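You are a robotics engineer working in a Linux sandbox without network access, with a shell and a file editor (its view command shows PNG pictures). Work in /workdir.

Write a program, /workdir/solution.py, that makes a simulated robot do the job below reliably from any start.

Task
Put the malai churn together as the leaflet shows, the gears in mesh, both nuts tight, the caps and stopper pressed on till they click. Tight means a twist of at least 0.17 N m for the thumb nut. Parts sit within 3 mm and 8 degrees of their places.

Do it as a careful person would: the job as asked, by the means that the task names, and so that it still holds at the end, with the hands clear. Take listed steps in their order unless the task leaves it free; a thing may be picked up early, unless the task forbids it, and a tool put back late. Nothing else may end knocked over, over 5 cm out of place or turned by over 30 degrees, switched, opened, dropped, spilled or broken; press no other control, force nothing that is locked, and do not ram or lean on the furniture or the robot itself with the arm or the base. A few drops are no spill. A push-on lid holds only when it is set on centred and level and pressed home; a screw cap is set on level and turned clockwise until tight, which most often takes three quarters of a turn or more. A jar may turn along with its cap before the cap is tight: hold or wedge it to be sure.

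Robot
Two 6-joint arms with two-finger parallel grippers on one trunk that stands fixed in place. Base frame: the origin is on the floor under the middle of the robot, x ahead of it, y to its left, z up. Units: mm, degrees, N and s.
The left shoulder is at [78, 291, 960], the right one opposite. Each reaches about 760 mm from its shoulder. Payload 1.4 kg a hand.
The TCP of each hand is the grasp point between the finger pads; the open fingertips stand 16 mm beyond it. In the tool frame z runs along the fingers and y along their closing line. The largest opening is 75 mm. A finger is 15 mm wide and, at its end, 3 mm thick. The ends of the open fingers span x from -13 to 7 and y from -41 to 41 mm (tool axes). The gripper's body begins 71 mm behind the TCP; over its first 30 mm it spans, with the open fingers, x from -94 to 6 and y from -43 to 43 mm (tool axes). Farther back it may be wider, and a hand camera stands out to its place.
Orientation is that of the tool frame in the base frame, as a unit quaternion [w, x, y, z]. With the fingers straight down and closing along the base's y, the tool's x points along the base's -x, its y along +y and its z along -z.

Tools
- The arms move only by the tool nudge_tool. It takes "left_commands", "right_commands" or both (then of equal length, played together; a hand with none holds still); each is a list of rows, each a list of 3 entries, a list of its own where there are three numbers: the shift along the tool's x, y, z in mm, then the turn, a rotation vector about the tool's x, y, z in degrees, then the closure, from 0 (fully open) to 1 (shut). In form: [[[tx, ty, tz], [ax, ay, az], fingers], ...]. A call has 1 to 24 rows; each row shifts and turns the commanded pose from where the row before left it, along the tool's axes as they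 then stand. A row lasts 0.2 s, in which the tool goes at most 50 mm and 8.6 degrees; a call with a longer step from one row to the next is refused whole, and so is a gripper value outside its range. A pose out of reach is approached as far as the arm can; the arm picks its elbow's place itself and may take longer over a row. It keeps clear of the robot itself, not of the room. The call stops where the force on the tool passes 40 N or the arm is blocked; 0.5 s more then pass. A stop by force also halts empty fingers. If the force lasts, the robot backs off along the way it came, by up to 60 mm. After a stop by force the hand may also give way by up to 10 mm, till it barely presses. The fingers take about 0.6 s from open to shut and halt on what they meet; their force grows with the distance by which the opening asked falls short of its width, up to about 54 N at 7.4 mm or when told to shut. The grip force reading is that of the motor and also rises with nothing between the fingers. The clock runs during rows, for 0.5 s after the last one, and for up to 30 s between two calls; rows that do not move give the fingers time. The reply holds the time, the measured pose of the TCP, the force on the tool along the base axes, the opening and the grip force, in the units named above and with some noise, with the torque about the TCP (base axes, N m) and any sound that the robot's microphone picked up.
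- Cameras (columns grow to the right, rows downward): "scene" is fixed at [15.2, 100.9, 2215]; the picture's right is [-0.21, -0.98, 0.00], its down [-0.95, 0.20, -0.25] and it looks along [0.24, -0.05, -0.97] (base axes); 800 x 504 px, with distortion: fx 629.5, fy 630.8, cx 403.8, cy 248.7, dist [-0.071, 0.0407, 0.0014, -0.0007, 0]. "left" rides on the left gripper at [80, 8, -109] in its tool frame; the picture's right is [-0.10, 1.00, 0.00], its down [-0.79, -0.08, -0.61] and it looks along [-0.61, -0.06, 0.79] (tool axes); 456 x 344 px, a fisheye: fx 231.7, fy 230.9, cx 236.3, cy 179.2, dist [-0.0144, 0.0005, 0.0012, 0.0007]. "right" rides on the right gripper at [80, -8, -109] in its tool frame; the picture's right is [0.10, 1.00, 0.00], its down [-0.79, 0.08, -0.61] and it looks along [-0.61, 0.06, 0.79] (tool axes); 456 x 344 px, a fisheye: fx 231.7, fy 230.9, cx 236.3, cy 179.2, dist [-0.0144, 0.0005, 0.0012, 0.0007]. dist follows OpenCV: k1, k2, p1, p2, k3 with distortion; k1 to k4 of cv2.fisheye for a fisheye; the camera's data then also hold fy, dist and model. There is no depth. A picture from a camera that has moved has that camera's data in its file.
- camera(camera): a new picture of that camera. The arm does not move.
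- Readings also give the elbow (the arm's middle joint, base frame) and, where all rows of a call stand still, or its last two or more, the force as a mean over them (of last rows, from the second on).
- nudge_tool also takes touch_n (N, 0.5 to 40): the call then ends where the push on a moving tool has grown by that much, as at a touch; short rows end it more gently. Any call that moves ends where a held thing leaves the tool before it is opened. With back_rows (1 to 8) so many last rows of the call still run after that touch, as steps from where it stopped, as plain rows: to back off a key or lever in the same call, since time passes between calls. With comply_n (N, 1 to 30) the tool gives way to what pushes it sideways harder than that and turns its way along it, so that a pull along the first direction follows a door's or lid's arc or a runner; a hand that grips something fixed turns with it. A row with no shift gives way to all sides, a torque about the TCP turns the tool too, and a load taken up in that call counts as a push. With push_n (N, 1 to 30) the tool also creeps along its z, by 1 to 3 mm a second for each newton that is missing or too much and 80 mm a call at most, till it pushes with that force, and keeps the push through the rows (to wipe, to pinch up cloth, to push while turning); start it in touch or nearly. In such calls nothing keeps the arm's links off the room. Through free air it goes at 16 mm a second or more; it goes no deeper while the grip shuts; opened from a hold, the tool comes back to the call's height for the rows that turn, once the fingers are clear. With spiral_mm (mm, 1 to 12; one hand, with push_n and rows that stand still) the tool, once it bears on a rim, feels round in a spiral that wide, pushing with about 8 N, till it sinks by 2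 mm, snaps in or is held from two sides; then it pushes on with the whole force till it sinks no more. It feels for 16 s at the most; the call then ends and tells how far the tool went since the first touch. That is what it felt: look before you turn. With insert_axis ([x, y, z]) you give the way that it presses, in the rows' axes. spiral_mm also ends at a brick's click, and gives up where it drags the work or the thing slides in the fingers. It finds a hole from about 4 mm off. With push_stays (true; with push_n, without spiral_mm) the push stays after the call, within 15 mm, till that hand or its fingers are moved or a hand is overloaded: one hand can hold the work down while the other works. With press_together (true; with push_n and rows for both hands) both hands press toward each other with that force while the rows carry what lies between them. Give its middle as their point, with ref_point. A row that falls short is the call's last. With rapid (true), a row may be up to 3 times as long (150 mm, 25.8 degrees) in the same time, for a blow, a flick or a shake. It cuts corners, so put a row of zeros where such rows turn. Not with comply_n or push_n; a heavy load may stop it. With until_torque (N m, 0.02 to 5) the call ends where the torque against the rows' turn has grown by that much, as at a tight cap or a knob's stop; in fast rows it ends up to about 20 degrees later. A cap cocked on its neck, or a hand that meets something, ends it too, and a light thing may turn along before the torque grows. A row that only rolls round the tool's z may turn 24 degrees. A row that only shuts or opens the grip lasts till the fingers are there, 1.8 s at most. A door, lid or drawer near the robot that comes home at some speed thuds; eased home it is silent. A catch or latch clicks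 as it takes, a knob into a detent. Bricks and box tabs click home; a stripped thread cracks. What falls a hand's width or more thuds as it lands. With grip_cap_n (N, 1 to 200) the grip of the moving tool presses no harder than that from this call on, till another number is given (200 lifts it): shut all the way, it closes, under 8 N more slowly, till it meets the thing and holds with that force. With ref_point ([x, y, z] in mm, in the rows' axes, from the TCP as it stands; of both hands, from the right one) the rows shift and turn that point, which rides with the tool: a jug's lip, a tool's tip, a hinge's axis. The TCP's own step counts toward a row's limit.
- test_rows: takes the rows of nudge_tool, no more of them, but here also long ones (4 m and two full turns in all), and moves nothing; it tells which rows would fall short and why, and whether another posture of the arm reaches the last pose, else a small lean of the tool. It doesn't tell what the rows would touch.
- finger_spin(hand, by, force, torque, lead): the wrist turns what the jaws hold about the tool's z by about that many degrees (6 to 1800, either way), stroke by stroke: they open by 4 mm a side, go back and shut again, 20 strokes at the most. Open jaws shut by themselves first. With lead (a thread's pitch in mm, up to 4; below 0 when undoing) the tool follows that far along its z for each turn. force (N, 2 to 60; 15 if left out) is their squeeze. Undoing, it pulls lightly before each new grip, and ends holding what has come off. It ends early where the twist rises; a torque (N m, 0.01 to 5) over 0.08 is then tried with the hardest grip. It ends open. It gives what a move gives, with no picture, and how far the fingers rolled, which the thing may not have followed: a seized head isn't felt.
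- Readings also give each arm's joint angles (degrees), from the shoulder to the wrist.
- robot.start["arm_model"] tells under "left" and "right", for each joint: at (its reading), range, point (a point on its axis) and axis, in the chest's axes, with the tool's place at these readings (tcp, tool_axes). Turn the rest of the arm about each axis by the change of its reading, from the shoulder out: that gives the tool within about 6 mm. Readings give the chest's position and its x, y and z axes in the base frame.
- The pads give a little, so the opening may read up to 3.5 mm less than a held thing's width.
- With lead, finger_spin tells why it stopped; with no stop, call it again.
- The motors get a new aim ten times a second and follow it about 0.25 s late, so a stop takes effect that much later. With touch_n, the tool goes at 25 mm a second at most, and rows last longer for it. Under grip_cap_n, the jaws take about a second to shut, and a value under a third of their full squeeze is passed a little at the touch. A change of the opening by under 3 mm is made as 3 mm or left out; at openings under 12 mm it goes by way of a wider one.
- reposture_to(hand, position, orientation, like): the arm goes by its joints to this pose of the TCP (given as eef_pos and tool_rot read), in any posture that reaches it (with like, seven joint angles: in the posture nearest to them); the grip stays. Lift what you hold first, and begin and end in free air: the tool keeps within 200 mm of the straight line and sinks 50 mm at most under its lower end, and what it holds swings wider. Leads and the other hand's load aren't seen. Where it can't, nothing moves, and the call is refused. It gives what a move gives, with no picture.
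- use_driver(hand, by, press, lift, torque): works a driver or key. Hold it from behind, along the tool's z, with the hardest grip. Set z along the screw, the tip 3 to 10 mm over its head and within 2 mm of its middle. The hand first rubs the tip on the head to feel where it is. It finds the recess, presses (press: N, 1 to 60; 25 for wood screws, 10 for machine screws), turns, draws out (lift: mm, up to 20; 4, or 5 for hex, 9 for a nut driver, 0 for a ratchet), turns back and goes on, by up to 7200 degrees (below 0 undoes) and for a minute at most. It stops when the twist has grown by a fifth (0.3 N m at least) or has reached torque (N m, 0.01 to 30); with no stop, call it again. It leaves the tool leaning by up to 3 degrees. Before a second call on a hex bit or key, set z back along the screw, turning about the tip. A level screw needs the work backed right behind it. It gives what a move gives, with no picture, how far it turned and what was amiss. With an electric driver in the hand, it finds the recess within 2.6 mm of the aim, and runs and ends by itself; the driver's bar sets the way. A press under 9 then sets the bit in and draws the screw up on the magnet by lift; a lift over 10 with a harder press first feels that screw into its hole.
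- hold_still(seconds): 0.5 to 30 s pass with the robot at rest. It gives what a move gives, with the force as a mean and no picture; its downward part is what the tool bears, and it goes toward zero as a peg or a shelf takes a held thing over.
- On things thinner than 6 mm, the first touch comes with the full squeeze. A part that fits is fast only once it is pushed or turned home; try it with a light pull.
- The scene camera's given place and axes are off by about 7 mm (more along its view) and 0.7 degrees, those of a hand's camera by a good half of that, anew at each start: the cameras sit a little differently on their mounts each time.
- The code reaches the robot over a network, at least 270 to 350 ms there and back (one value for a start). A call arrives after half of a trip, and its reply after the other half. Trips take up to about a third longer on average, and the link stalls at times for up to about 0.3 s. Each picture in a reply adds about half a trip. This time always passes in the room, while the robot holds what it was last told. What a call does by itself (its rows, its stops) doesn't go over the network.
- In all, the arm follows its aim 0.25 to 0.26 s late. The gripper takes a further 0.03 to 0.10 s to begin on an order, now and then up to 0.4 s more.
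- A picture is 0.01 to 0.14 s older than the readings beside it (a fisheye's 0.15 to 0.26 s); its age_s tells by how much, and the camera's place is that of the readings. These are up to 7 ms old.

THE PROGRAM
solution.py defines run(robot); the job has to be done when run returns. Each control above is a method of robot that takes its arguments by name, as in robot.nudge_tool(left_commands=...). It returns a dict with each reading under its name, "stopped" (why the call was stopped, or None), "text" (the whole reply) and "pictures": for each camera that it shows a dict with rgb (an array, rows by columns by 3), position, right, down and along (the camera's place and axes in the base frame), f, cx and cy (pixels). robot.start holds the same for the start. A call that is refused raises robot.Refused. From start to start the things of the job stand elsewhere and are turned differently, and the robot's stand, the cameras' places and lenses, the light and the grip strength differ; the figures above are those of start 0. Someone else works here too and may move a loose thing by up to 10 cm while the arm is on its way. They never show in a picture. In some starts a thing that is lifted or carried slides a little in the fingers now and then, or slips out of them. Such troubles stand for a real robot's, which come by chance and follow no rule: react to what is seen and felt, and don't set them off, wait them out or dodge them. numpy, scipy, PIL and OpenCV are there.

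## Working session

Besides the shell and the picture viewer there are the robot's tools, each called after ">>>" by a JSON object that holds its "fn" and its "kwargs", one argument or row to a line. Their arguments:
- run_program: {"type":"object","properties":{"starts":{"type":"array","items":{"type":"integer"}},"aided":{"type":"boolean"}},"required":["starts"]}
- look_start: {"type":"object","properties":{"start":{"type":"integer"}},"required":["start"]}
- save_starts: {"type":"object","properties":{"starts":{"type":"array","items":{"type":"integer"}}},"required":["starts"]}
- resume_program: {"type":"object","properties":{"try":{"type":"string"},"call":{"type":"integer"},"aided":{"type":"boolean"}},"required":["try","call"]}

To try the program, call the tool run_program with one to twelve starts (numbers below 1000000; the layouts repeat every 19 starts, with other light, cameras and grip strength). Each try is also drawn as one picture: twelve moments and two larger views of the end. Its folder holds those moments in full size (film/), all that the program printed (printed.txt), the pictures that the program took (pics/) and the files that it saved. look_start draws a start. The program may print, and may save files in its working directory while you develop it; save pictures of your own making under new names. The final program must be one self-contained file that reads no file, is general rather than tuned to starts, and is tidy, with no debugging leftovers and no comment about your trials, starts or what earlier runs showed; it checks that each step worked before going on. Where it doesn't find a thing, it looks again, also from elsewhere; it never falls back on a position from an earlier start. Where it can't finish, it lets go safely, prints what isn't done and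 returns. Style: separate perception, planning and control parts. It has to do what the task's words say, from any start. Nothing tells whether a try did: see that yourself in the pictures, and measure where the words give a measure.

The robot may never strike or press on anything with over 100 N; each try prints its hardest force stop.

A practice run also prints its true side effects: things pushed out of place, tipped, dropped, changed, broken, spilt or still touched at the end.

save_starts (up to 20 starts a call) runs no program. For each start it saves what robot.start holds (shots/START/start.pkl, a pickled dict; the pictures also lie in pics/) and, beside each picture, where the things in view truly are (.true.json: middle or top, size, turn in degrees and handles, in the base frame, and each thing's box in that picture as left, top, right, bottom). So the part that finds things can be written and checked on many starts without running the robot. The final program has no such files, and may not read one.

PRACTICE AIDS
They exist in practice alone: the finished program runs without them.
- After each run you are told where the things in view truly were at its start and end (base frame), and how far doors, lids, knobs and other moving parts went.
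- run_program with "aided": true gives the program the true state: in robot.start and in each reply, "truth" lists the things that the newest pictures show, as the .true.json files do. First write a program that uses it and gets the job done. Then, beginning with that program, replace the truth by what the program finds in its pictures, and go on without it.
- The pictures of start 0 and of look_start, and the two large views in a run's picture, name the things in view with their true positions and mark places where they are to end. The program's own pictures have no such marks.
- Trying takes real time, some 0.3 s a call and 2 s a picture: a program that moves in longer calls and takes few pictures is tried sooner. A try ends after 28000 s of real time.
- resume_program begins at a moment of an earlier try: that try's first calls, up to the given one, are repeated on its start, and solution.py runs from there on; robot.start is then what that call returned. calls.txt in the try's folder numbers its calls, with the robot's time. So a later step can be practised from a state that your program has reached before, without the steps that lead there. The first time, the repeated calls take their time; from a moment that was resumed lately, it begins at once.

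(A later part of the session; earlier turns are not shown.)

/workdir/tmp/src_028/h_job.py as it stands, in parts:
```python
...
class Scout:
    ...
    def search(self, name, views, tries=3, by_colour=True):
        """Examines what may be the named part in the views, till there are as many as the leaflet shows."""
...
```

```bash
cd /workdir && grep -h "examine nut\|examine axle\|=====\|TROUBLE" runs/028_start24/log.txt | cut -c1-200; cat dev/ed.py; cat tmp/q6.py | head -40; grep -h "examine" runs/02[578]_*/log.txt | python3 -c "
import sys,re
import collections
d=collections.defaultdict(list)
for l in sys.stdin:
    m=re.search(r\"examine (.*?) \[.*?\] (\S+) \('(.*?)'.*?err \[(.*?)\]\",l)
    if m:
        e=sum(float(x)**2 for x in m.group(4).split())**.5
        d[(m.group(3), e<12)].append(float(m.group(2)))
for k in sorted(d): 
    v=sorted(d[k]); print(k,len(v), v[:6] if k[1] else v[-6:])
"
```

```text
[129 35s] examine nut [ 446.13 -334.19] 0.64 ('nut', 'tilt 0', True, 'TRUE [445.0, -332.0, 757.0] yaw -75 tilt 0 err [-0.1 -0.8  0.8]') [154, 153, 154]
[136 37s] examine nut [ 558.19 -315.4 ] 0.34 ('axle cap', 'tilt 64', False, 'TRUE [365.0, -222.0, 757.0] yaw -72 tilt 0 err [187.2 -88.8  -2.7]') [155, 154, 154]
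[142 39s] examine nut [ 364.16 -222.91] 0.61 ('axle cap', 'tilt 0', True, 'TRUE [365.0, -222.0, 757.0] yaw -72 tilt 0 err [0.4 0.  0.6]') [154, 154, 155]
[142 40s] examine nut [ 810.37 -232.1 ] 0.00 None []
[150 42s] examine nut [332.61 694.62] 0.13 ('nut', 'tilt 91', False, 'TRUE [445.0, -332.0, 757.0] yaw -75 tilt 0 err [-104.4 1038.    -5.2]') [155, 155, 154]
[174 47s] ===== spindle ck_174 rss 291 wall 463
[221 49s] ===== paddle ck_221 rss 291 wall 539
[253 50s] ===== spacer ck_253 rss 291 wall 593
[281 52s] ===== paddle ck_281 rss 291 wall 631
[369 56s] ===== lid ck_369 rss 328 wall 752
[425 58s] ===== ring ck_425 rss 328 wall 819
[455 59s] ===== bush ck_455 rss 328 wall 877
[593 71s] ===== stopper ck_593 rss 328 wall 1146
[624 73s] ===== nut ck_624 rss 328 wall 1218
[788 79s] ===== nut ck_788 rss 328 wall 1828
[838 82s] examine nut [ 558.63 -315.46] 0.39 ('nut', 'tilt 92', False, 'TRUE [559.0, -315.0, 752.0] yaw -91 tilt 90 err [0.2 0.1 0.4]') [155, 155, 155]
[845 85s] examine nut [356.83 -70.02] 0.18 ('axle cap', 'tilt 0', True, 'TRUE [365.0, -222.0, 757.0] yaw -72 tilt 0 err [  1.9 148.7  -9.4]') [221, 221, 181]
[853 87s] examine nut [496.02 693.69] 0.11 ('axle cap', 'tilt 0', True, 'TRUE [365.0, -222.0, 757.0] yaw -72 tilt 0 err [130.7 917.1  -9.5]') [155, 154, 155]
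[861 90s] examine nut [321.66 -74.3 ] 0.08 ('nut', 'tilt 0', True, 'TRUE [262.0, 44.0, 838.0] yaw -22 tilt 0 err [  60.9 -118.4  -90.4]') [281, 222, 222]
[867 92s] examine nut [ 565. -320.] 0.41 ('nut', 'tilt 91', False, 'TRUE [559.0, -315.0, 752.0] yaw -91 tilt 90 err [0.2 0.3 0.3]') [155, 155, 155]
[873 95s] examine nut [ 545. -330.] 0.46 ('nut', 'tilt 91', False, 'TRUE [559.0, -315.0, 752.0] yaw -91 tilt 90 err [ 0.1 -0.1  0.4]') [153, 154, 155]
[879 98s] examine nut [ 545.  -367.5] 0.14 ('nut', 'tilt 116', False, 'TRUE [559.0, -315.0, 752.0] yaw -91 tilt 90 err [ -9.5 -33.5   6.9]') [155, 154, 155]
[888 101s] examine nut [ 262.5 -267.5] 0.14 ('axle cap', 'tilt 85', False, 'TRUE [365.0, -222.0, 757.0] yaw -72 tilt 0 err [-92.6 -47.5   2.6]') [154, 182, 154]
[903 102s] examine nut [385. 695.] 0.15 ('axle cap', 'tilt 180', True, 'TRUE [365.0, -222.0, 757.0] yaw -72 tilt 0 err [ 22.2 915.2  -9.4]') [154, 154, 154]
[909 104s] examine nut [287.58 351.33] 0.21 ('axle cap', 'tilt 180', True, 'TRUE [365.0, -222.0, 757.0] yaw -72 tilt 0 err [-81.5 583.5  -9.5]') [154, 182, 155]
[923 106s] examine nut [492.5 695. ] 0.09 ('axle cap', 'tilt 0', True, 'TRUE [365.0, -222.0, 757.0] yaw -72 tilt 0 err [132.  910.7  -9.4]') [153, 155, 155]
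[931 108s] examine nut [605.57 145.53] 0.21 ('nut', 'tilt 43', False, 'TRUE [262.0, 44.0, 838.0] yaw -22 tilt 0 err [362.8 119.3 -87.9]') [177, 154, 154]
[947 110s] examine nut [377.41 -95.36] 0.12 ('axle cap', 'tilt 0', True, 'TRUE [365.0, -222.0, 757.0] yaw -72 tilt 0 err [  0.7 142.5  -9.4]') [181, 221, 182]
[953 112s] examine nut [380.07 -91.14] 0.16 ('axle cap', 'tilt 0', True, 'TRUE [365.0, -222.0, 757.0] yaw -72 tilt 0 err [  2.4 146.9  -9.5]') [181, 181, 182]
[969 115s] examine nut [ 395. -115.] 0.17 ('axle cap', 'tilt 45', False, 'TRUE [365.0, -222.0, 757.0] yaw -72 tilt 0 err [ 39.3 107.2  -0.1]') [182, 154, 155]
[975 116s] examine nut [398.58 -81.18] 0.04 ('axle cap', 'tilt 0', True, 'TRUE [365.0, -222.0, 757.0] yaw -72 tilt 0 err [ 42.7 142.5  -9.4]') [154, 182, 181]
[987 118s] examine nut [ 565.5  -315.82] 0.40 ('nut', 'tilt 91', False, 'TRUE [559.0, -315.0, 752.0] yaw -91 tilt 90 err [0.2 0.2 0.1]') [155, 155, 155]
[995 121s] examine nut [352.6  -82.34] 0.10 ('axle cap', 'tilt 0', True, 'TRUE [365.0, -222.0, 757.0] yaw -72 tilt 0 err [  4.5 147.   -9.4]') [181, 222, 221]
[1009 123s] examine nut [ 243.63 -272.91] 0.12 ('nut', 'tilt 91', False, 'TRUE [559.0, -315.0, 752.0] yaw -91 tilt 90 err [-304.7   34.7   -0.1]') [154, 181, 155]
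[1016 125s] examine nut [346.84 -65.27] 0.16 ('axle cap', 'tilt 92', False, 'TRUE [365.0, -222.0, 757.0] yaw -72 tilt 0 err [ -3.5 175.5  -8.3]') [221, 222, 282]
[1028 127s] examine nut [ 559.56 -315.64] 0.40 ('nut', 'tilt 91', False, 'TRUE [559.0, -315.0, 752.0] yaw -91 tilt 90 err [0.6 0.3 0.1]') [154, 153, 154]
[1034 129s] examine nut [363.84 -94.68] 0.07 ('nut', 'tilt 0', True, 'TRUE [262.0, 44.0, 838.0] yaw -22 tilt 0 err [ 110.7 -147.7  -90.4]') [181, 221, 222]
[1048 131s] examine nut [371.65 -78.49] 0.21 ('axle cap', 'tilt 82', False, 'TRUE [365.0, -222.0, 757.0] yaw -72 tilt 0 err [ -5.3 146.8  -8.4]') [182, 222, 181]
[1056 133s] examine nut [550.32 189.02] 0.08 ('nut', 'tilt 0', True, 'TRUE [262.0, 44.0, 838.0] yaw -22 tilt 0 err [291.9 153.5 -90.4]') [154, 154, 154]
[1108 136s] examine nut [ 558.91 -315.74] 0.38 ('nut', 'tilt 92', False, 'TRUE [559.0, -315.0, 752.0] yaw -91 tilt 90 err [-0.  -0.1  0.4]') [155, 154, 154]
[1115 139s] examine nut [354.7  -69.42] 0.20 ('axle cap', 'tilt 0', True, 'TRUE [365.0, -222.0, 757.0] yaw -72 tilt 0 err [ -0.2 155.1  -9.4]') [220, 221, 181]
[1123 140s] examine nut [496.56 694.36] 0.11 ('axle cap', 'tilt 0', True, 'TRUE [365.0, -222.0, 757.0] yaw -72 tilt 0 err [130.1 917.3  -9.4]') [154, 154, 154]
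[1129 142s] examine nut [328.7 691.5] 0.15 ('axle cap', 'tilt 0', True, 'TRUE [365.0, -222.0, 757.0] yaw -72 tilt 0 err [-31.6 925.5  -9.4]') [153, 154, 154]
[1137 145s] examine nut [ 565.  -317.5] 0.40 ('nut', 'tilt 91', False, 'TRUE [559.0, -315.0, 752.0] yaw -91 tilt 90 err [ 0.1 -0.   0.3]') [154, 154, 155]
[1143 147s] examine nut [ 547.5 -330. ] 0.45 ('nut', 'tilt 92', False, 'TRUE [559.0, -315.0, 752.0] yaw -91 tilt 90 err [0.2 0.4 0. ]') [154, 154, 154]
[1149 150s] examine nut [ 532.5 -365. ] 0.15 ('nut', 'tilt 129', False, 'TRUE [559.0, -315.0, 752.0] yaw -91 tilt 90 err [-12.6 -47.1   8.2]') [153, 154, 155]
[1157 153s] examine nut [557.5 447.5] 0.18 ('axle cap', 'tilt 53', False, 'TRUE [365.0, -222.0, 757.0] yaw -72 tilt 0 err [206.3 657.4   2. ]') [154, 154, 154]
[1170 155s] examine nut [382.5 692.5] 0.17 ('axle cap', 'tilt 180', True, 'TRUE [365.0, -222.0, 757.0] yaw -72 tilt 0 err [ 15.3 915.7  -9.5]') [155, 154, 154]
[1177 156s] examine nut [330.1  691.99] 0.14 ('axle cap', 'tilt 0', True, 'TRUE [365.0, -222.0, 757.0] yaw -72 tilt 0 err [-29.9 926.   -9.4]') [154, 154, 155]
[1190 158s] examine nut [492.5 695. ] 0.09 ('axle cap', 'tilt 0', True, 'TRUE [365.0, -222.0, 757.0] yaw -72 tilt 0 err [129.1 909.5  -9.4]') [154, 154, 154]
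[1199 159s] examine nut [604.26 145.19] 0.23 ('nut', 'tilt 139', False, 'TRUE [262.0, 44.0, 838.0] yaw -22 tilt 0 err [365.7 112.1 -83.7]') [154, 154, 182]
[1214 162s] examine nut [379.02 -97.71] 0.12 ('nut', 'tilt 47', False, 'TRUE [262.0, 44.0, 838.0] yaw -22 tilt 0 err [ 100.7 -117.7  -87.5]') [181, 221, 181]
[1220 164s] examine nut [382.47 -92.76] 0.15 ('nut', 'tilt 89', False, 'TRUE [262.0, 44.0, 838.0] yaw -22 tilt 0 err [ 104.3 -113.3  -84.4]') [181, 181, 181]
[1236 166s] examine nut [388.47 -89.42] 0.11 ('nut', 'tilt 180', True, 'TRUE [262.0, 44.0, 838.0] yaw -22 tilt 0 err [ 106.  -115.2  -90.5]') [182, 181, 155]
[1243 168s] examine nut [390.25 -78.39] 0.07 ('axle cap', 'tilt 0', True, 'TRUE [365.0, -222.0, 757.0] yaw -72 tilt 0 err [ 20.  148.5  -9.5]') [181, 222, 181]
[1257 170s] examine nut [352.91 -82.5 ] 0.10 ('axle cap', 'tilt 0', True, 'TRUE [365.0, -222.0, 757.0] yaw -72 tilt 0 err [  3.  146.2  -9.5]') [221, 222, 182]
[1263 172s] examine nut [ 565.18 -315.91] 0.40 ('nut', 'tilt 91', False, 'TRUE [559.0, -315.0, 752.0] yaw -91 tilt 90 err [0.2 0.  0.4]') [154, 154, 155]
[1278 174s] examine nut [ 243.12 -274.01] 0.14 ('nut', 'tilt 94', False, 'TRUE [559.0, -315.0, 752.0] yaw -91 tilt 90 err [-307.8   37.5    0.8]') [153, 181, 154]
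[1284 177s] examine nut [348.11 -64.81] 0.16 ('nut', 'tilt 98', False, 'TRUE [262.0, 44.0, 838.0] yaw -22 tilt 0 err [ 98.6 -85.8 -85.8]') [222, 222, 282]
[1296 179s] examine nut [ 558.79 -315.48] 0.39 ('nut', 'tilt 91', False, 'TRUE [559.0, -315.0, 752.0] yaw -91 tilt 90 err [0.3 0.4 0. ]') [154, 155, 154]
[1303 181s] examine nut [361.8  -92.35] 0.07 ('axle cap', 'tilt 0', True, 'TRUE [365.0, -222.0, 757.0] yaw -72 tilt 0 err [  2.3 145.5  -9.4]') [181, 221, 222]
[1315 183s] examine nut [ 232.5 -117.5] 0.09 ('axle cap', 'tilt 82', False, 'TRUE [365.0, -222.0, 757.0] yaw -72 tilt 0 err [-142.   112.7   -6.9]') [221, 222, 183]
[1322 185s] examine nut [371.22 -78.43] 0.23 ('axle cap', 'tilt 82', False, 'TRUE [365.0, -222.0, 757.0] yaw -72 tilt 0 err [ -5.2 147.8  -8.1]') [182, 222, 181]
[1374 189s] examine nut [356.11 -70.4 ] 0.18 ('axle cap', 'tilt 94', False, 'TRUE [365.0, -222.0, 757.0] yaw -72 tilt 0 err [ -1.8 154.5  -7.9]') [183, 221, 222]
[1380 191s] examine nut [ 558.2  -315.59] 0.39 ('nut', 'tilt 91', False, 'TRUE [559.0, -315.0, 752.0] yaw -91 tilt 90 err [0.1 0.5 0.4]') [155, 154, 155]
[1388 193s] examine nut [494.82 693.56] 0.10 ('axle cap', 'tilt 180', True, 'TRUE [365.0, -222.0, 757.0] yaw -72 tilt 0 err [132.3 912.3  -9.5]') [155, 154, 156]
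[1396 196s] examine nut [330.17 -75.16] 0.10 ('nut', 'tilt 91', False, 'TRUE [262.0, 44.0, 838.0] yaw -22 tilt 0 err [  79.6 -101.1  -85.6]') [283, 222, 222]
[1402 198s] examine nut [ 572.5 -320. ] 0.41 ('nut', 'tilt 90', False, 'TRUE [559.0, -315.0, 752.0] yaw -91 tilt 90 err [0.1 0.3 0.2]') [154, 155, 155]
[1408 200s] examine nut [ 550. -325.] 0.44 ('nut', 'tilt 91', False, 'TRUE [559.0, -315.0, 752.0] yaw -91 tilt 90 err [-0.1  0.   0.5]') [154, 155, 154]
[1414 203s] examine nut [ 532.5 -365. ] 0.13 ('axle cap', 'tilt 46', False, 'TRUE [365.0, -222.0, 757.0] yaw -72 tilt 0 err [ 157.8 -147.2    5. ]') [154, 155, 155]
[1422 205s] examine nut [230.  652.5] 0.21 ('axle cap', 'tilt 90', False, 'TRUE [365.0, -222.0, 757.0] yaw -72 tilt 0 err [-129.4  879.3   -7.3]') [154, 154, 154]
[1435 207s] examine nut [288.18 348.74] 0.19 ('axle cap', 'tilt 180', True, 'TRUE [365.0, -222.0, 757.0] yaw -72 tilt 0 err [-80.7 571.4  -9.5]') [154, 181, 154]
[1442 208s] examine nut [380. 695.] 0.15 ('axle cap', 'tilt 180', True, 'TRUE [365.0, -222.0, 757.0] yaw -72 tilt 0 err [  3.8 915.4  -9.4]') [155, 155, 154]
[1454 210s] examine nut [490.  692.5] 0.10 ('axle cap', 'tilt 180', True, 'TRUE [365.0, -222.0, 757.0] yaw -72 tilt 0 err [127.6 909.1  -9.4]') [154, 154, 154]
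[1460 211s] examine nut [329.53 697.13] 0.14 ('axle cap', 'tilt 0', True, 'TRUE [365.0, -222.0, 757.0] yaw -72 tilt 0 err [-32.3 927.5  -9.4]') [154, 154, 155]
[1476 213s] examine nut [377.69 -95.11] 0.14 ('axle cap', 'tilt 0', True, 'TRUE [365.0, -222.0, 757.0] yaw -72 tilt 0 err [  3.  148.1  -9.5]') [182, 221, 181]
[1482 215s] examine nut [379.92 -90.69] 0.16 ('axle cap', 'tilt 88', False, 'TRUE [365.0, -222.0, 757.0] yaw -72 tilt 0 err [ -1.5 154.6  -7.3]') [180, 180, 181]
[1498 217s] examine nut [397.69 -82.69] 0.04 ('axle cap', 'tilt 0', True, 'TRUE [365.0, -222.0, 757.0] yaw -72 tilt 0 err [ 23.8 136.4  -9.5]') [181, 181, 154]
[1504 219s] examine nut [ 395.1  -104.64] 0.09 ('axle cap', 'tilt 0', True, 'TRUE [365.0, -222.0, 757.0] yaw -72 tilt 0 err [ 39.2 111.1  -9.5]') [154, 181, 182]
[1516 221s] examine nut [ 565.99 -316.03] 0.38 ('nut', 'tilt 91', False, 'TRUE [559.0, -315.0, 752.0] yaw -91 tilt 90 err [0.4 0.4 0.1]') [155, 155, 155]
[1524 223s] examine nut [352.86 -82.55] 0.10 ('axle cap', 'tilt 0', True, 'TRUE [365.0, -222.0, 757.0] yaw -72 tilt 0 err [  3.7 148.2  -9.4]') [182, 221, 221]
[1538 225s] examine nut [ 241.97 -275.51] 0.10 ('axle cap', 'tilt 0', True, 'TRUE [365.0, -222.0, 757.0] yaw -72 tilt 0 err [-113.3  -62.5   -9.6]') [153, 180, 154]
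[1545 227s] examine nut [347.95 -64.92] 0.16 ('nut', 'tilt 91', False, 'TRUE [262.0, 44.0, 838.0] yaw -22 tilt 0 err [ 98.1 -85.9 -86.7]') [221, 221, 283]
[1557 230s] examine nut [361.16 -90.97] 0.12 ('nut', 'tilt 90', False, 'TRUE [262.0, 44.0, 838.0] yaw -22 tilt 0 err [  87.3 -111.7  -85.6]') [221, 222, 182]
[1563 231s] examine nut [ 559.07 -315.46] 0.35 ('nut', 'tilt 27', False, 'TRUE [559.0, -315.0, 752.0] yaw -91 tilt 90 err [ 2.4  0.5 -1.7]') [154, 154, 154]
[1577 234s] examine nut [370.88 -79.75] 0.23 ('axle cap', 'tilt 82', False, 'TRUE [365.0, -222.0, 757.0] yaw -72 tilt 0 err [ -0.6 149.9  -7. ]') [182, 222, 181]
[1585 235s] examine nut [552.73 188.67] 0.09 ('nut', 'tilt 0', True, 'TRUE [262.0, 44.0, 838.0] yaw -22 tilt 0 err [298.8 153.3 -90.4]') [155, 154, 154]
[1637 238s] examine nut [ 558.41 -315.92] 0.36 ('nut', 'tilt 92', False, 'TRUE [559.0, -315.0, 752.0] yaw -91 tilt 90 err [ 0.  -0.   0.4]') [154, 155, 154]
[1644 241s] examine nut [355.93 -68.99] 0.19 ('axle cap', 'tilt 89', False, 'TRUE [365.0, -222.0, 757.0] yaw -72 tilt 0 err [ -5.1 162.8  -7.2]') [221, 222, 181]
[1652 243s] examine nut [499.03 696.08] 0.10 ('axle cap', 'tilt 92', False, 'TRUE [365.0, -222.0, 757.0] yaw -72 tilt 0 err [133.1 921.1  -8.1]') [155, 154, 154]
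[1660 245s] examine nut [324.44 -73.78] 0.08 ('axle cap', 'tilt 0', True, 'TRUE [365.0, -222.0, 757.0] yaw -72 tilt 0 err [-29.6 149.8  -9.5]') [283, 221, 221]
[1666 248s] examine nut [ 565. -320.] 0.42 ('nut', 'tilt 91', False, 'TRUE [559.0, -315.0, 752.0] yaw -91 tilt 90 err [0.1 0.2 0.2]') [153, 155, 155]
[1672 250s] examine nut [ 545.  -327.5] 0.49 ('nut', 'tilt 92', False, 'TRUE [559.0, -315.0, 752.0] yaw -91 tilt 90 err [ 0.2 -0.2  0.3]') [153, 154, 154]
[1678 253s] examine nut [ 532.5 -365. ] 0.12 ('nut', 'tilt 129', False, 'TRUE [559.0, -315.0, 752.0] yaw -91 tilt 90 err [-16.1 -41.   11.1]') [154, 154, 154]
[1687 257s] examine nut [ 262.5 -267.5] 0.14 ('axle cap', 'tilt 0', True, 'TRUE [365.0, -222.0, 757.0] yaw -72 tilt 0 err [-106.   -49.     0.6]') [155, 182, 154]
[1702 258s] examine nut [382.5 692.5] 0.13 ('axle cap', 'tilt 0', True, 'TRUE [365.0, -222.0, 757.0] yaw -72 tilt 0 err [ 15.3 915.6  -9.4]') [154, 153, 154]
[1708 259s] examine nut [333.77 694.11] 0.14 ('axle cap', 'tilt 0', True, 'TRUE [365.0, -222.0, 757.0] yaw -72 tilt 0 err [-30.7 926.3  -9.5]') [153, 154, 154]
[1721 261s] examine nut [487.04 692.78] 0.09 ('axle cap', 'tilt 90', False, 'TRUE [365.0, -222.0, 757.0] yaw -72 tilt 0 err [127.8 920.7  -8. ]') [154, 154, 155]
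[1727 262s] examine nut [601.03 197.96] 0.24 ('nut', 'tilt 134', False, 'TRUE [262.0, 44.0, 838.0] yaw -22 tilt 0 err [356.7 135.1 -84.9]') [184, 155, 155]
[1733 263s] examine nut [ 751.99 -276.08] 0.00 None []
[1733 263s] examine nut [ 732.44 -256.33] 0.00 None []
[1748 265s] examine nut [ 397.46 -108.48] 0.15 ('axle cap', 'tilt 47', False, 'TRUE [365.0, -222.0, 757.0] yaw -72 tilt 0 err [ 41.3 114.2  -7.6]') [181, 181, 155]
[1754 266s] examine nut [398.56 -77.8 ] 0.04 ('axle cap', 'tilt 0', True, 'TRUE [365.0, -222.0, 757.0] yaw -72 tilt 0 err [ 29.1 151.6  -9.4]') [155, 181, 180]
[1766 268s] examine nut [ 565.38 -316.2 ] 0.38 ('nut', 'tilt 91', False, 'TRUE [559.0, -315.0, 752.0] yaw -91 tilt 90 err [0.2 0.2 0.1]') [153, 155, 156]
[1774 271s] examine nut [352.97 -82.88] 0.10 ('axle cap', 'tilt 0', True, 'TRUE [365.0, -222.0, 757.0] yaw -72 tilt 0 err [  3.1 146.1  -9.5]') [182, 221, 221]
[1788 273s] examine nut [ 242.67 -274.92] 0.12 ('nut', 'tilt 95', False, 'TRUE [559.0, -315.0, 752.0] yaw -91 tilt 90 err [-308.2   37.6    0.6]') [154, 181, 155]
[1795 275s] examine nut [348.   -64.71] 0.14 ('nut', 'tilt 94', False, 'TRUE [262.0, 44.0, 838.0] yaw -22 tilt 0 err [ 97.2 -86.2 -86.2]') [222, 222, 281]
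[1807 277s] examine nut [ 559.03 -315.42] 0.40 ('nut', 'tilt 91', False, 'TRUE [559.0, -315.0, 752.0] yaw -91 tilt 90 err [0.4 0.6 0.5]') [154, 154, 154]
[1813 279s] examine nut [361.86 -92.65] 0.08 ('axle cap', 'tilt 0', True, 'TRUE [365.0, -222.0, 757.0] yaw -72 tilt 0 err [ -0.6 143.7  -9.5]') [182, 222, 221]
[1826 281s] examine nut [ 562.18 -315.9 ] 0.39 ('nut', 'tilt 91', False, 'TRUE [559.0, -315.0, 752.0] yaw -91 tilt 90 err [0.1 0.1 0.4]') [154, 154, 154]
[1833 283s] examine nut [371.58 -78.46] 0.18 ('nut', 'tilt 82', False, 'TRUE [262.0, 44.0, 838.0] yaw -22 tilt 0 err [  97.  -113.6  -84.9]') [181, 221, 182]
[1883 286s] examine nut [ 558.34 -315.64] 0.34 ('nut', 'tilt 36', False, 'TRUE [559.0, -315.0, 752.0] yaw -91 tilt 90 err [ 2.4  0.8 -1.8]') [155, 155, 154]
[1890 289s] examine nut [355.53 -68.78] 0.21 ('axle cap', 'tilt 0', True, 'TRUE [365.0, -222.0, 757.0] yaw -72 tilt 0 err [  0.  154.7  -9.4]') [221, 221, 181]
[1899 291s] examine nut [ 287.56 -454.89] 0.04 ('axle cap', 'tilt 0', True, 'TRUE [365.0, -222.0, 757.0] yaw -72 tilt 0 err [ -82.8 -228.8   -9.4]') [153, 154, 155]
[1906 293s] examine nut [271.36 -39.72] 0.17 ('nut', 'tilt 37', False, 'TRUE [262.0, 44.0, 838.0] yaw -22 tilt 0 err [ -1.7 -78.  -87.4]') [283, 282, 282]
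[1912 296s] examine nut [ 565. -320.] 0.40 ('nut', 'tilt 91', False, 'TRUE [559.0, -315.0, 752.0] yaw -91 tilt 90 err [ 0.  -0.   0.5]') [155, 154, 154]
[1918 298s] examine nut [ 545.  -327.5] 0.42 ('nut', 'tilt 92', False, 'TRUE [559.0, -315.0, 752.0] yaw -91 tilt 90 err [-0.4  0.6  0.6]') [155, 154, 155]
[1924 300s] examine nut [ 532.5 -365. ] 0.13 ('nut', 'tilt 129', False, 'TRUE [559.0, -315.0, 752.0] yaw -91 tilt 90 err [-17.1 -45.6  12.4]') [154, 154, 154]
[1933 304s] examine nut [ 262.5 -267.5] 0.14 ('axle cap', 'tilt 87', False, 'TRUE [365.0, -222.0, 757.0] yaw -72 tilt 0 err [-92.3 -47.    2.6]') [153, 181, 155]
[1947 306s] examine nut [287.92 347.23] 0.18 ('axle cap', 'tilt 180', True, 'TRUE [365.0, -222.0, 757.0] yaw -72 tilt 0 err [-82.7 579.8  -9.5]') [154, 181, 154]
[1953 307s] examine nut [385. 690.] 0.15 ('axle cap', 'tilt 180', True, 'TRUE [365.0, -222.0, 757.0] yaw -72 tilt 0 err [ 15.2 917.1  -9.4]') [154, 153, 154]
[1966 308s] examine nut [490.  692.5] 0.11 ('axle cap', 'tilt 180', True, 'TRUE [365.0, -222.0, 757.0] yaw -72 tilt 0 err [126.6 912.3  -9.5]') [154, 154, 154]
[1972 309s] examine nut [329.64 696.73] 0.14 ('axle cap', 'tilt 0', True, 'TRUE [365.0, -222.0, 757.0] yaw -72 tilt 0 err [-28.1 925.6  -9.4]') [154, 155, 156]
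[1988 311s] examine nut [379.77 -97.57] 0.07 ('axle cap', 'tilt 90', False, 'TRUE [365.0, -222.0, 757.0] yaw -72 tilt 0 err [ 22.8 114.   -6.7]') [181, 221, 181]
[1994 313s] examine nut [381.1  -92.87] 0.15 ('nut', 'tilt 89', False, 'TRUE [262.0, 44.0, 838.0] yaw -22 tilt 0 err [ 103.1 -113.8  -84.2]') [182, 182, 181]
[2010 316s] examine nut [ 387.52 -114.96] 0.15 ('nut', 'tilt 136', False, 'TRUE [262.0, 44.0, 838.0] yaw -22 tilt 0 err [ 127.8 -157.2  -82.6]') [154, 181, 181]
[2016 318s] examine nut [390.21 -81.1 ] 0.16 ('nut', 'tilt 88', False, 'TRUE [262.0, 44.0, 838.0] yaw -22 tilt 0 err [ 101.4 -111.5  -85.2]') [181, 181, 181]
[2030 320s] examine nut [351.68 -81.65] 0.11 ('axle cap', 'tilt 0', True, 'TRUE [365.0, -222.0, 757.0] yaw -72 tilt 0 err [  2.1 145.9  -9.5]') [182, 222, 222]
[2036 322s] examine nut [ 565.35 -315.74] 0.38 ('nut', 'tilt 91', False, 'TRUE [559.0, -315.0, 752.0] yaw -91 tilt 90 err [0.2 0.3 0.3]') [154, 155, 154]
[2050 324s] examine nut [ 242.89 -274.52] 0.14 ('axle cap', 'tilt 94', False, 'TRUE [365.0, -222.0, 757.0] yaw -72 tilt 0 err [-113.1  -53.1   -8.3]') [155, 182, 154]
[2057 327s] examine nut [347.99 -65.02] 0.16 ('axle cap', 'tilt 0', True, 'TRUE [365.0, -222.0, 757.0] yaw -72 tilt 0 err [ -1.6 156.1  -9.4]') [282, 221, 222]
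[2069 329s] examine nut [360.97 -92.2 ] 0.12 ('axle cap', 'tilt 0', True, 'TRUE [365.0, -222.0, 757.0] yaw -72 tilt 0 err [  4.6 147.7  -9.4]') [182, 222, 222]
[2075 331s] examine nut [ 559.88 -315.07] 0.40 ('nut', 'tilt 91', False, 'TRUE [559.0, -315.0, 752.0] yaw -91 tilt 90 err [0.2 0.3 0.2]') [153, 155, 154]
[2089 333s] examine nut [371.44 -79.45] 0.24 ('axle cap', 'tilt 81', False, 'TRUE [365.0, -222.0, 757.0] yaw -72 tilt 0 err [ -1.4 149.6  -6.7]') [180, 222, 182]
[2095 335s] examine nut [ 232.5 -105. ] 0.09 ('nut', 'tilt 94', False, 'TRUE [262.0, 44.0, 838.0] yaw -22 tilt 0 err [ -41.4 -144.3  -85.7]') [222, 222, 181]
[2147 338s] examine nut [ 559.2 -315.5] 0.36 ('nut', 'tilt 91', False, 'TRUE [559.0, -315.0, 752.0] yaw -91 tilt 90 err [-0.2 -0.   0.3]') [154, 154, 154]
[2154 341s] examine nut [355.37 -69.58] 0.21 ('axle cap', 'tilt 0', True, 'TRUE [365.0, -222.0, 757.0] yaw -72 tilt 0 err [  0.7 154.8  -9.4]') [221, 222, 182]
[2162 342s] examine nut [496.14 693.3 ] 0.11 ('axle cap', 'tilt 90', False, 'TRUE [365.0, -222.0, 757.0] yaw -72 tilt 0 err [135.  920.3  -7.7]') [155, 154, 155]
[2170 344s] examine nut [ 565.82 -315.3 ] 0.38 ('nut', 'tilt 91', False, 'TRUE [559.0, -315.0, 752.0] yaw -91 tilt 90 err [-0.1  0.2  0.4]') [154, 154, 154]
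[2176 346s] examine nut [ 567.5 -317.5] 0.42 ('nut', 'tilt 91', False, 'TRUE [559.0, -315.0, 752.0] yaw -91 tilt 90 err [0.2 0.4 0.7]') [155, 154, 155]
[2182 349s] examine nut [ 547.5 -327.5] 0.47 ('nut', 'tilt 91', False, 'TRUE [559.0, -315.0, 752.0] yaw -91 tilt 90 err [ 0.1 -0.4  0.5]') [154, 155, 155]
[2189 352s] examine nut [ 265. -325.] 0.22 ('axle cap', 'tilt 94', False, 'TRUE [365.0, -222.0, 757.0] yaw -72 tilt 0 err [-107.5  -89.1   -5.6]') [155, 182, 155]
[2196 355s] examine nut [ 532.5 -365. ] 0.10 ('axle cap', 'tilt 105', False, 'TRUE [365.0, -222.0, 757.0] yaw -72 tilt 0 err [ 158.7 -139.6    3.1]') [154, 153, 154]
[2211 356s] examine nut [377.5 695. ] 0.18 ('axle cap', 'tilt 180', True, 'TRUE [365.0, -222.0, 757.0] yaw -72 tilt 0 err [ 13.4 915.3  -9.4]') [154, 153, 154]
[2217 358s] examine nut [332.74 691.45] 0.14 ('axle cap', 'tilt 97', False, 'TRUE [365.0, -222.0, 757.0] yaw -72 tilt 0 err [-29.2 925.3  -8.7]') [153, 153, 153]
[2230 359s] examine nut [486.1  692.41] 0.11 ('axle cap', 'tilt 180', True, 'TRUE [365.0, -222.0, 757.0] yaw -72 tilt 0 err [126.8 908.6  -9.4]') [154, 155, 155]
[2238 361s] examine nut [604.27 139.06] 0.22 ('nut', 'tilt 45', False, 'TRUE [262.0, 44.0, 838.0] yaw -22 tilt 0 err [363.7 113.7 -88.2]') [180, 154, 155]
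[2253 362s] examine nut [406.01 -96.9 ] 0.14 ('nut', 'tilt 90', False, 'TRUE [262.0, 44.0, 838.0] yaw -22 tilt 0 err [ 161.8 -154.9  -85.5]') [181, 181, 154]
[2260 365s] examine nut [372.75 -94.87] 0.11 ('axle cap', 'tilt 0', True, 'TRUE [365.0, -222.0, 757.0] yaw -72 tilt 0 err [  3.1 145.3  -9.5]') [181, 221, 182]
[2276 367s] examine nut [409.95 -87.45] 0.16 ('nut', 'tilt 87', False, 'TRUE [262.0, 44.0, 838.0] yaw -22 tilt 0 err [ 154.4 -154.6  -86.1]') [182, 181, 155]
[2282 368s] examine nut [412.54 -96.85] 0.14 ('axle cap', 'tilt 90', False, 'TRUE [365.0, -222.0, 757.0] yaw -72 tilt 0 err [ 62.5 111.5  -8.1]') [155, 181, 182]
[2295 371s] examine nut [354.08 -82.05] 0.10 ('axle cap', 'tilt 0', True, 'TRUE [365.0, -222.0, 757.0] yaw -72 tilt 0 err [  2.4 147.2  -9.5]') [221, 220, 181]
[2302 373s] examine nut [ 565.87 -316.07] 0.39 ('nut', 'tilt 91', False, 'TRUE [559.0, -315.0, 752.0] yaw -91 tilt 90 err [-0.1  0.1  0.5]') [153, 154, 154]
def sub(path, old, new, n=1):
    path='/workdir/src/'+path if '/' not in path else path
    s=open(path).read(); assert s.count(old)>=1, old[:60]; assert n!=1 or s.count(old)==1, ('many',old[:60]); open(path,'w').write(s.replace(old,new))
def between(path, first, until, new):
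    path='/workdir/src/'+path
    s=open(path).read(); assert s.count(first)==1,(s.count(first),first); a=s.index(first); b=s.index(until,a+1) if until else len(s); open(path,'w').write(s[:a]+new+s[b:])
A,B,C,D,S,P,G,J='a_geometry.py b_things.py c_robot.py d_perception.py e_survey.py f_planning.py g_control.py h_job.py'.split()
exec(open('/workdir/dev/off.py').read())
B = np.array([[-73.7, 39.5, -76.6, 27.7], [81.1, 0, -169, 25.2], [94.2, 53.6, -64.4, -18], [-17.5, 41.8, -75.3, 30]]); B = np.vstack([B, B * [1, -1, 1, 1]])
for ckp in ('028_start17/ck_934', '028_start36/ck_1114'):
  job = load_ck(f'/workdir/runs/{ckp}.pkl', None)
  world = job.world; part = world.named('spindle cap')[0]
  slab = world.fixtures[0]
  def own(arm, q):
    b = carried(arm.kin.nominal(q), B); return (slab.distance(b[:, :3]) - b[:, 3]).min()
  print(world.front, part.T[:3, 3])
  for arm in job.rig.arms[1:]:
    for skew in (27, 34, 38, 41, 48):
        res = []
        grips = list(side_grips(part, (skew, -skew) if skew else (0,)))
        P = Planner(world, arm, 30, [part])
        for grip, ln in grips:
            T = part.T @ grip.T
            r = P.rate(T, graze=2.5)
            if r is not None:
                q, qb = arm.kin.ik(T), arm.kin.ik(backed(T, 30))
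                way = np.clip(2 * (q - qb), -1, 1)
                res.append((own(arm, q), own(arm, q + arm.lead(q, way)), world.body_clearance(carried(T, OPEN_HAND)), P.clearance(q), ln, grip.cost, r, *q))
        res.sort(reverse=True)
        print(arm.hand, skew, len(grips), len(res))
        for r in res[:4]: print('   ', np.round(r, 1))
('axle cap', False) 78 [0.21, 0.22, 0.23, 0.23, 0.24, 0.34]
('axle cap', True) 53 [0.34, 0.34, 0.41, 0.41, 0.41, 0.42]
('bush', False) 8 [0.26, 0.27, 0.28, 0.29, 0.29, 0.38]
('bush', True) 43 [0.38, 0.45, 0.47, 0.5, 0.5, 0.51]
('crank', True) 45 [0.52, 0.53, 0.54, 0.56, 0.56, 0.56]
('gear', False) 1 [0.19]
('gear', True) 43 [0.54, 0.55, 0.55, 0.56, 0.56, 0.57]
('lid', False) 1 [0.22]
('lid', True) 56 [0.53, 0.54, 0.55, 0.57, 0.59, 0.62]
('nut', False) 33 [0.18, 0.21, 0.22, 0.23, 0.24, 0.53]
('nut', True) 117 [0.34, 0.35, 0.36, 0.36, 0.36, 0.38]
('paddle', False) 4 [0.09, 0.09, 0.1, 0.1]
('paddle', True) 104 [0.36, 0.38, 0.39, 0.5, 0.5, 0.5]
('ring', False) 4 [0.04, 0.19, 0.26, 0.41]
('ring', True) 53 [0.44, 0.45, 0.56, 0.56, 0.57, 0.62]
('spacer', True) 38 [0.58, 0.59, 0.59, 0.59, 0.6, 0.62]
('spindle cap', False) 1 [0.5]
('spindle cap', True) 46 [0.41, 0.44, 0.44, 0.45, 0.45, 0.56]
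('stopper', False) 10 [0.23, 0.25, 0.25, 0.27, 0.41, 0.43]
('stopper', True) 43 [0.4, 0.45, 0.46, 0.48, 0.5, 0.5]
```

```bash
cd /workdir && grep "examine" runs/02[578]_*/log.txt | python3 -c "
import sys,re
for l in sys.stdin:
    m=re.search(r\"examine (.*?) \[.*?\] (\S+) \('(.*?)'.*?err \[(.*?)\]\",l)
    if m:
        e=sum(float(x)**2 for x in m.group(4).split())**.5
        if e>=12 and float(m.group(2))>0.3: print(l[:210].rstrip())
"; grep -n "fit\b\|^def \|^class " src/d_perception.py | head -50
```

```text
runs/025_start0/log.txt:[114 29s] examine nut [ 395.17 -270.88] 0.53 ('nut', 'tilt 0', True, 'TRUE [482.0, -282.0, 757.0] yaw -160 tilt 0 err [-87.   13.9   0.7]') [153, 154, 153]
runs/025_start18/log.txt:[447 69s] examine ring [593.33  47.78] 0.41 ('stopper', 'tilt 68', False, 'TRUE [297.0, -395.0, 758.0] yaw 134 tilt 0 err [305.8 443.4  -5.7]') [216, 216, 216]
runs/025_start18/log.txt:[453 70s] examine ring [593.41  70.42] 0.43 ('stopper', 'tilt 0', True, 'TRUE [297.0, -395.0, 758.0] yaw 134 tilt 0 err [306.8 457.7 -10.1]') [217, 217, 217]
runs/025_start18/log.txt:[536 80s] examine ring [592.97  84.45] 0.41 ('ring', 'tilt 81', False, 'TRUE [402.0, -370.0, 761.0] yaw 71 tilt 90 err [190.  461.8  -8.5]') [215, 217, 217]
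runs/027_start28/log.txt:[131 37s] examine spindle cap [ 311.44 -223.35] 0.50 ('spindle cap', 'tilt 0', True, 'TRUE [294.0, -246.0, 747.0] yaw -53 tilt 0 err [18.5 24.5  0.7]') [150, 150, 150]
runs/028_start24/log.txt:[136 37s] examine nut [ 558.19 -315.4 ] 0.34 ('axle cap', 'tilt 64', False, 'TRUE [365.0, -222.0, 757.0] yaw -72 tilt 0 err [187.2 -88.8  -2.7]') [155, 154, 154]
runs/028_start36/log.txt:[486 73s] examine bush [266.11  -5.75] 0.38 ('bush', 'tilt 126', False, 'TRUE [298.0, -166.0, 757.0] yaw 61 tilt 0 err [-21.4 174.4  -3.8]') [219, 220, 219]
9:def camera_pose(picture):
14:def sample(image, uv):
20:def fill_hull(mask, uv, value):
24:def tints(light):
42:def tint_of(view, colour):
46:def softened(view):
50:def warmth(view):
55:def woodness(view):
59:def steepness(view):
65:def ridges(view):
76:class View:
145:class Edges:
205:def edges_of(body, view, others=(), outline_only=False):
221:def support(body, views, others=(), reach=2):
228:def lattice(reach, heights=(0,)):
234:def slide(body, views, others, shifts, costs=0.0):
243:def loosened(H, b, slop):
249:def information(spread, R=None, lever=(0, 0, 0)):
259:def fit(body, views, weight, others=(), reaches=(4, 3, 2, 2), guess=None, riders=(), slop=VIEW_SLOP):
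283:def finger_outline(width):
297:def find_mount(views, given):
311:def calibrate(arms, views, landmarks, others, reaches):
```

```bash
cd /workdir && cat dev/x1.py | head -50; ls runs | grep "029\|030"; cut -c1-420 runs/030*/log.txt | head -24; tail -12 runs/028_start17/log.txt | cut -c1-260
```

```text
import re
def run(robot):
    rig = Rig(robot); rng = np.random.default_rng(2); out = []
    for arm in rig.arms: arm.follow([arm.home])
    def ask(arm, poses):
        rows, U = [], arm.kin.nominal(arm.aim)
        for V in poses:
            step = inv(U) @ V; rows.append([step[:3, 3].tolist(), rotvec(step[:3, :3]).tolist(), 0.5]); U = V
        t = robot.test_rows(**{arm.hand + '_commands': rows})['text']
        m = re.search(r"\(row (\d+): the arm would meet the robot's body; short by ([\d.]+) mm", t)
        return (int(m.group(1)) - 1, float(m.group(2))) if m else (None, t)
    for arm in rig.arms:
        side = 1 if arm.hand == 'left' else -1
        n = 0
        for trial in range(20000):
            R = rot(EZ * rng.uniform(-180, 180)); a = rng.uniform(0, 55); d = rng.uniform(-80, 80)
            R = rot(rot(EZ * d) @ EY * a) @ R @ DOWN
            A = pose([300, side * rng.uniform(-200, 200), rng.uniform(745, 790)], R)
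            save = arm.kin.errors; arm.kin.errors = 0 * save
            qs = [arm.kin.ik(T, 4.0) for T in [shifted(A, EZ * 120)] + [shifted(A, -EX * k) for k in (0, 60, 120, 160)]]
            arm.kin.errors = save
            if any(q is None for q in qs): continue
            way = [arm.kin.nominal(arm.aim + (qs[0] - arm.aim) * k / 4) for k in (1, 2, 3, 4)] + [A]
            try:
                k, short = ask(arm, way + [shifted(A, -EX * 170)])
                if k != 5: continue
                x0 = 170 - short - 4
                k, short = ask(arm, way + [shifted(A, -EX * (x0 + j)) for j in range(19)])
            except robot.Refused as e: log('refused', e); continue
            if n < 5: log(k, short)
            if k is None or k <= 5: continue
            out.append((arm.hand, shifted(A, -EX * (x0 + k - 5.5)), k)); n += 1
            if n == 400: break
    pickle.dump(out, open('probe.pkl', 'wb'))
029_start17
030_start17
[4 0s] 12 3.0
[6 0s] 14 3.0
[8 0s] 11 3.0
[10 0s] 15 4.0
[12 1s] 12 4.0
[804 3s] 10 3.0
[806 3s] 15 3.0
[808 3s] 15 4.0
[810 3s] 16 4.0
[812 3s] 15 4.0
right hand out of reach, approached as far as the arm can: row 1 (row 1: the arm would meet the robot's body; short by 8.0 mm and 1.0 degrees)
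right joints allow a turn ab
[936 128s]  regained [-0.04  0.    0.   -0.03 -0.03  0.  ]
[936 128s] TROUBLE the right arm fell short: out of reach ck_936 rss 298
[936 155s] RESTAGE spindle cap tilt 0 -> 0 score 3.6 [ 360. -120.  750.] cost 8.4 graze 0.5
[937 155s]    SHORT angles: [42.4, 39.3, 0.0, 113.4, 59.2, 73.4, -34.8]
right_elbow: [198.0, -174.2, 1164.0]
right hand out of reach, approached as far as the arm can: row 1 (row 1: the arm would meet the robot's body; short by 9.0 mm and 2.0 degrees)
right joints allow a turn ab
[938 155s]  regained [-0.    0.03 -0.02  0.02 -0.07 -0.05]
[938 155s] TROUBLE the right arm fell short: out of reach ck_938 rss 298
[938 182s] RESTAGE spindle cap tilt 0 -> 5 score 5.1 [ 360.49 -120.43  750.69] cost 8.4 graze 0.5
```

```bash
cd /workdir && grep -rh "clear posture" runs/029*/log.txt runs/029*/printed.txt | cut -c1-700 | head -3; echo ...; grep -v "clear posture" runs/029*/log.txt | cut -c1-500 | head -30
```

```text
[3 0s] left hand would fall short: row 3 (row 3: the arm would meet the robot's body; short by 42.0 mm and 0.0 degrees; no clear posture reaches the last pose from here)
[4 0s] left hand would fall short: row 3 (row 3: the arm would meet the robot's body; short by 99.0 mm and 0.0 degrees; no clear posture reaches the last pose from here)
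[5 0s] left hand would fall short: row 1, 3 (row 1: joint 4 at its end (1 is at the shoulder); short by 7.0 mm and 3.0 degrees; no clear posture reaches the last pose from here)
...
```

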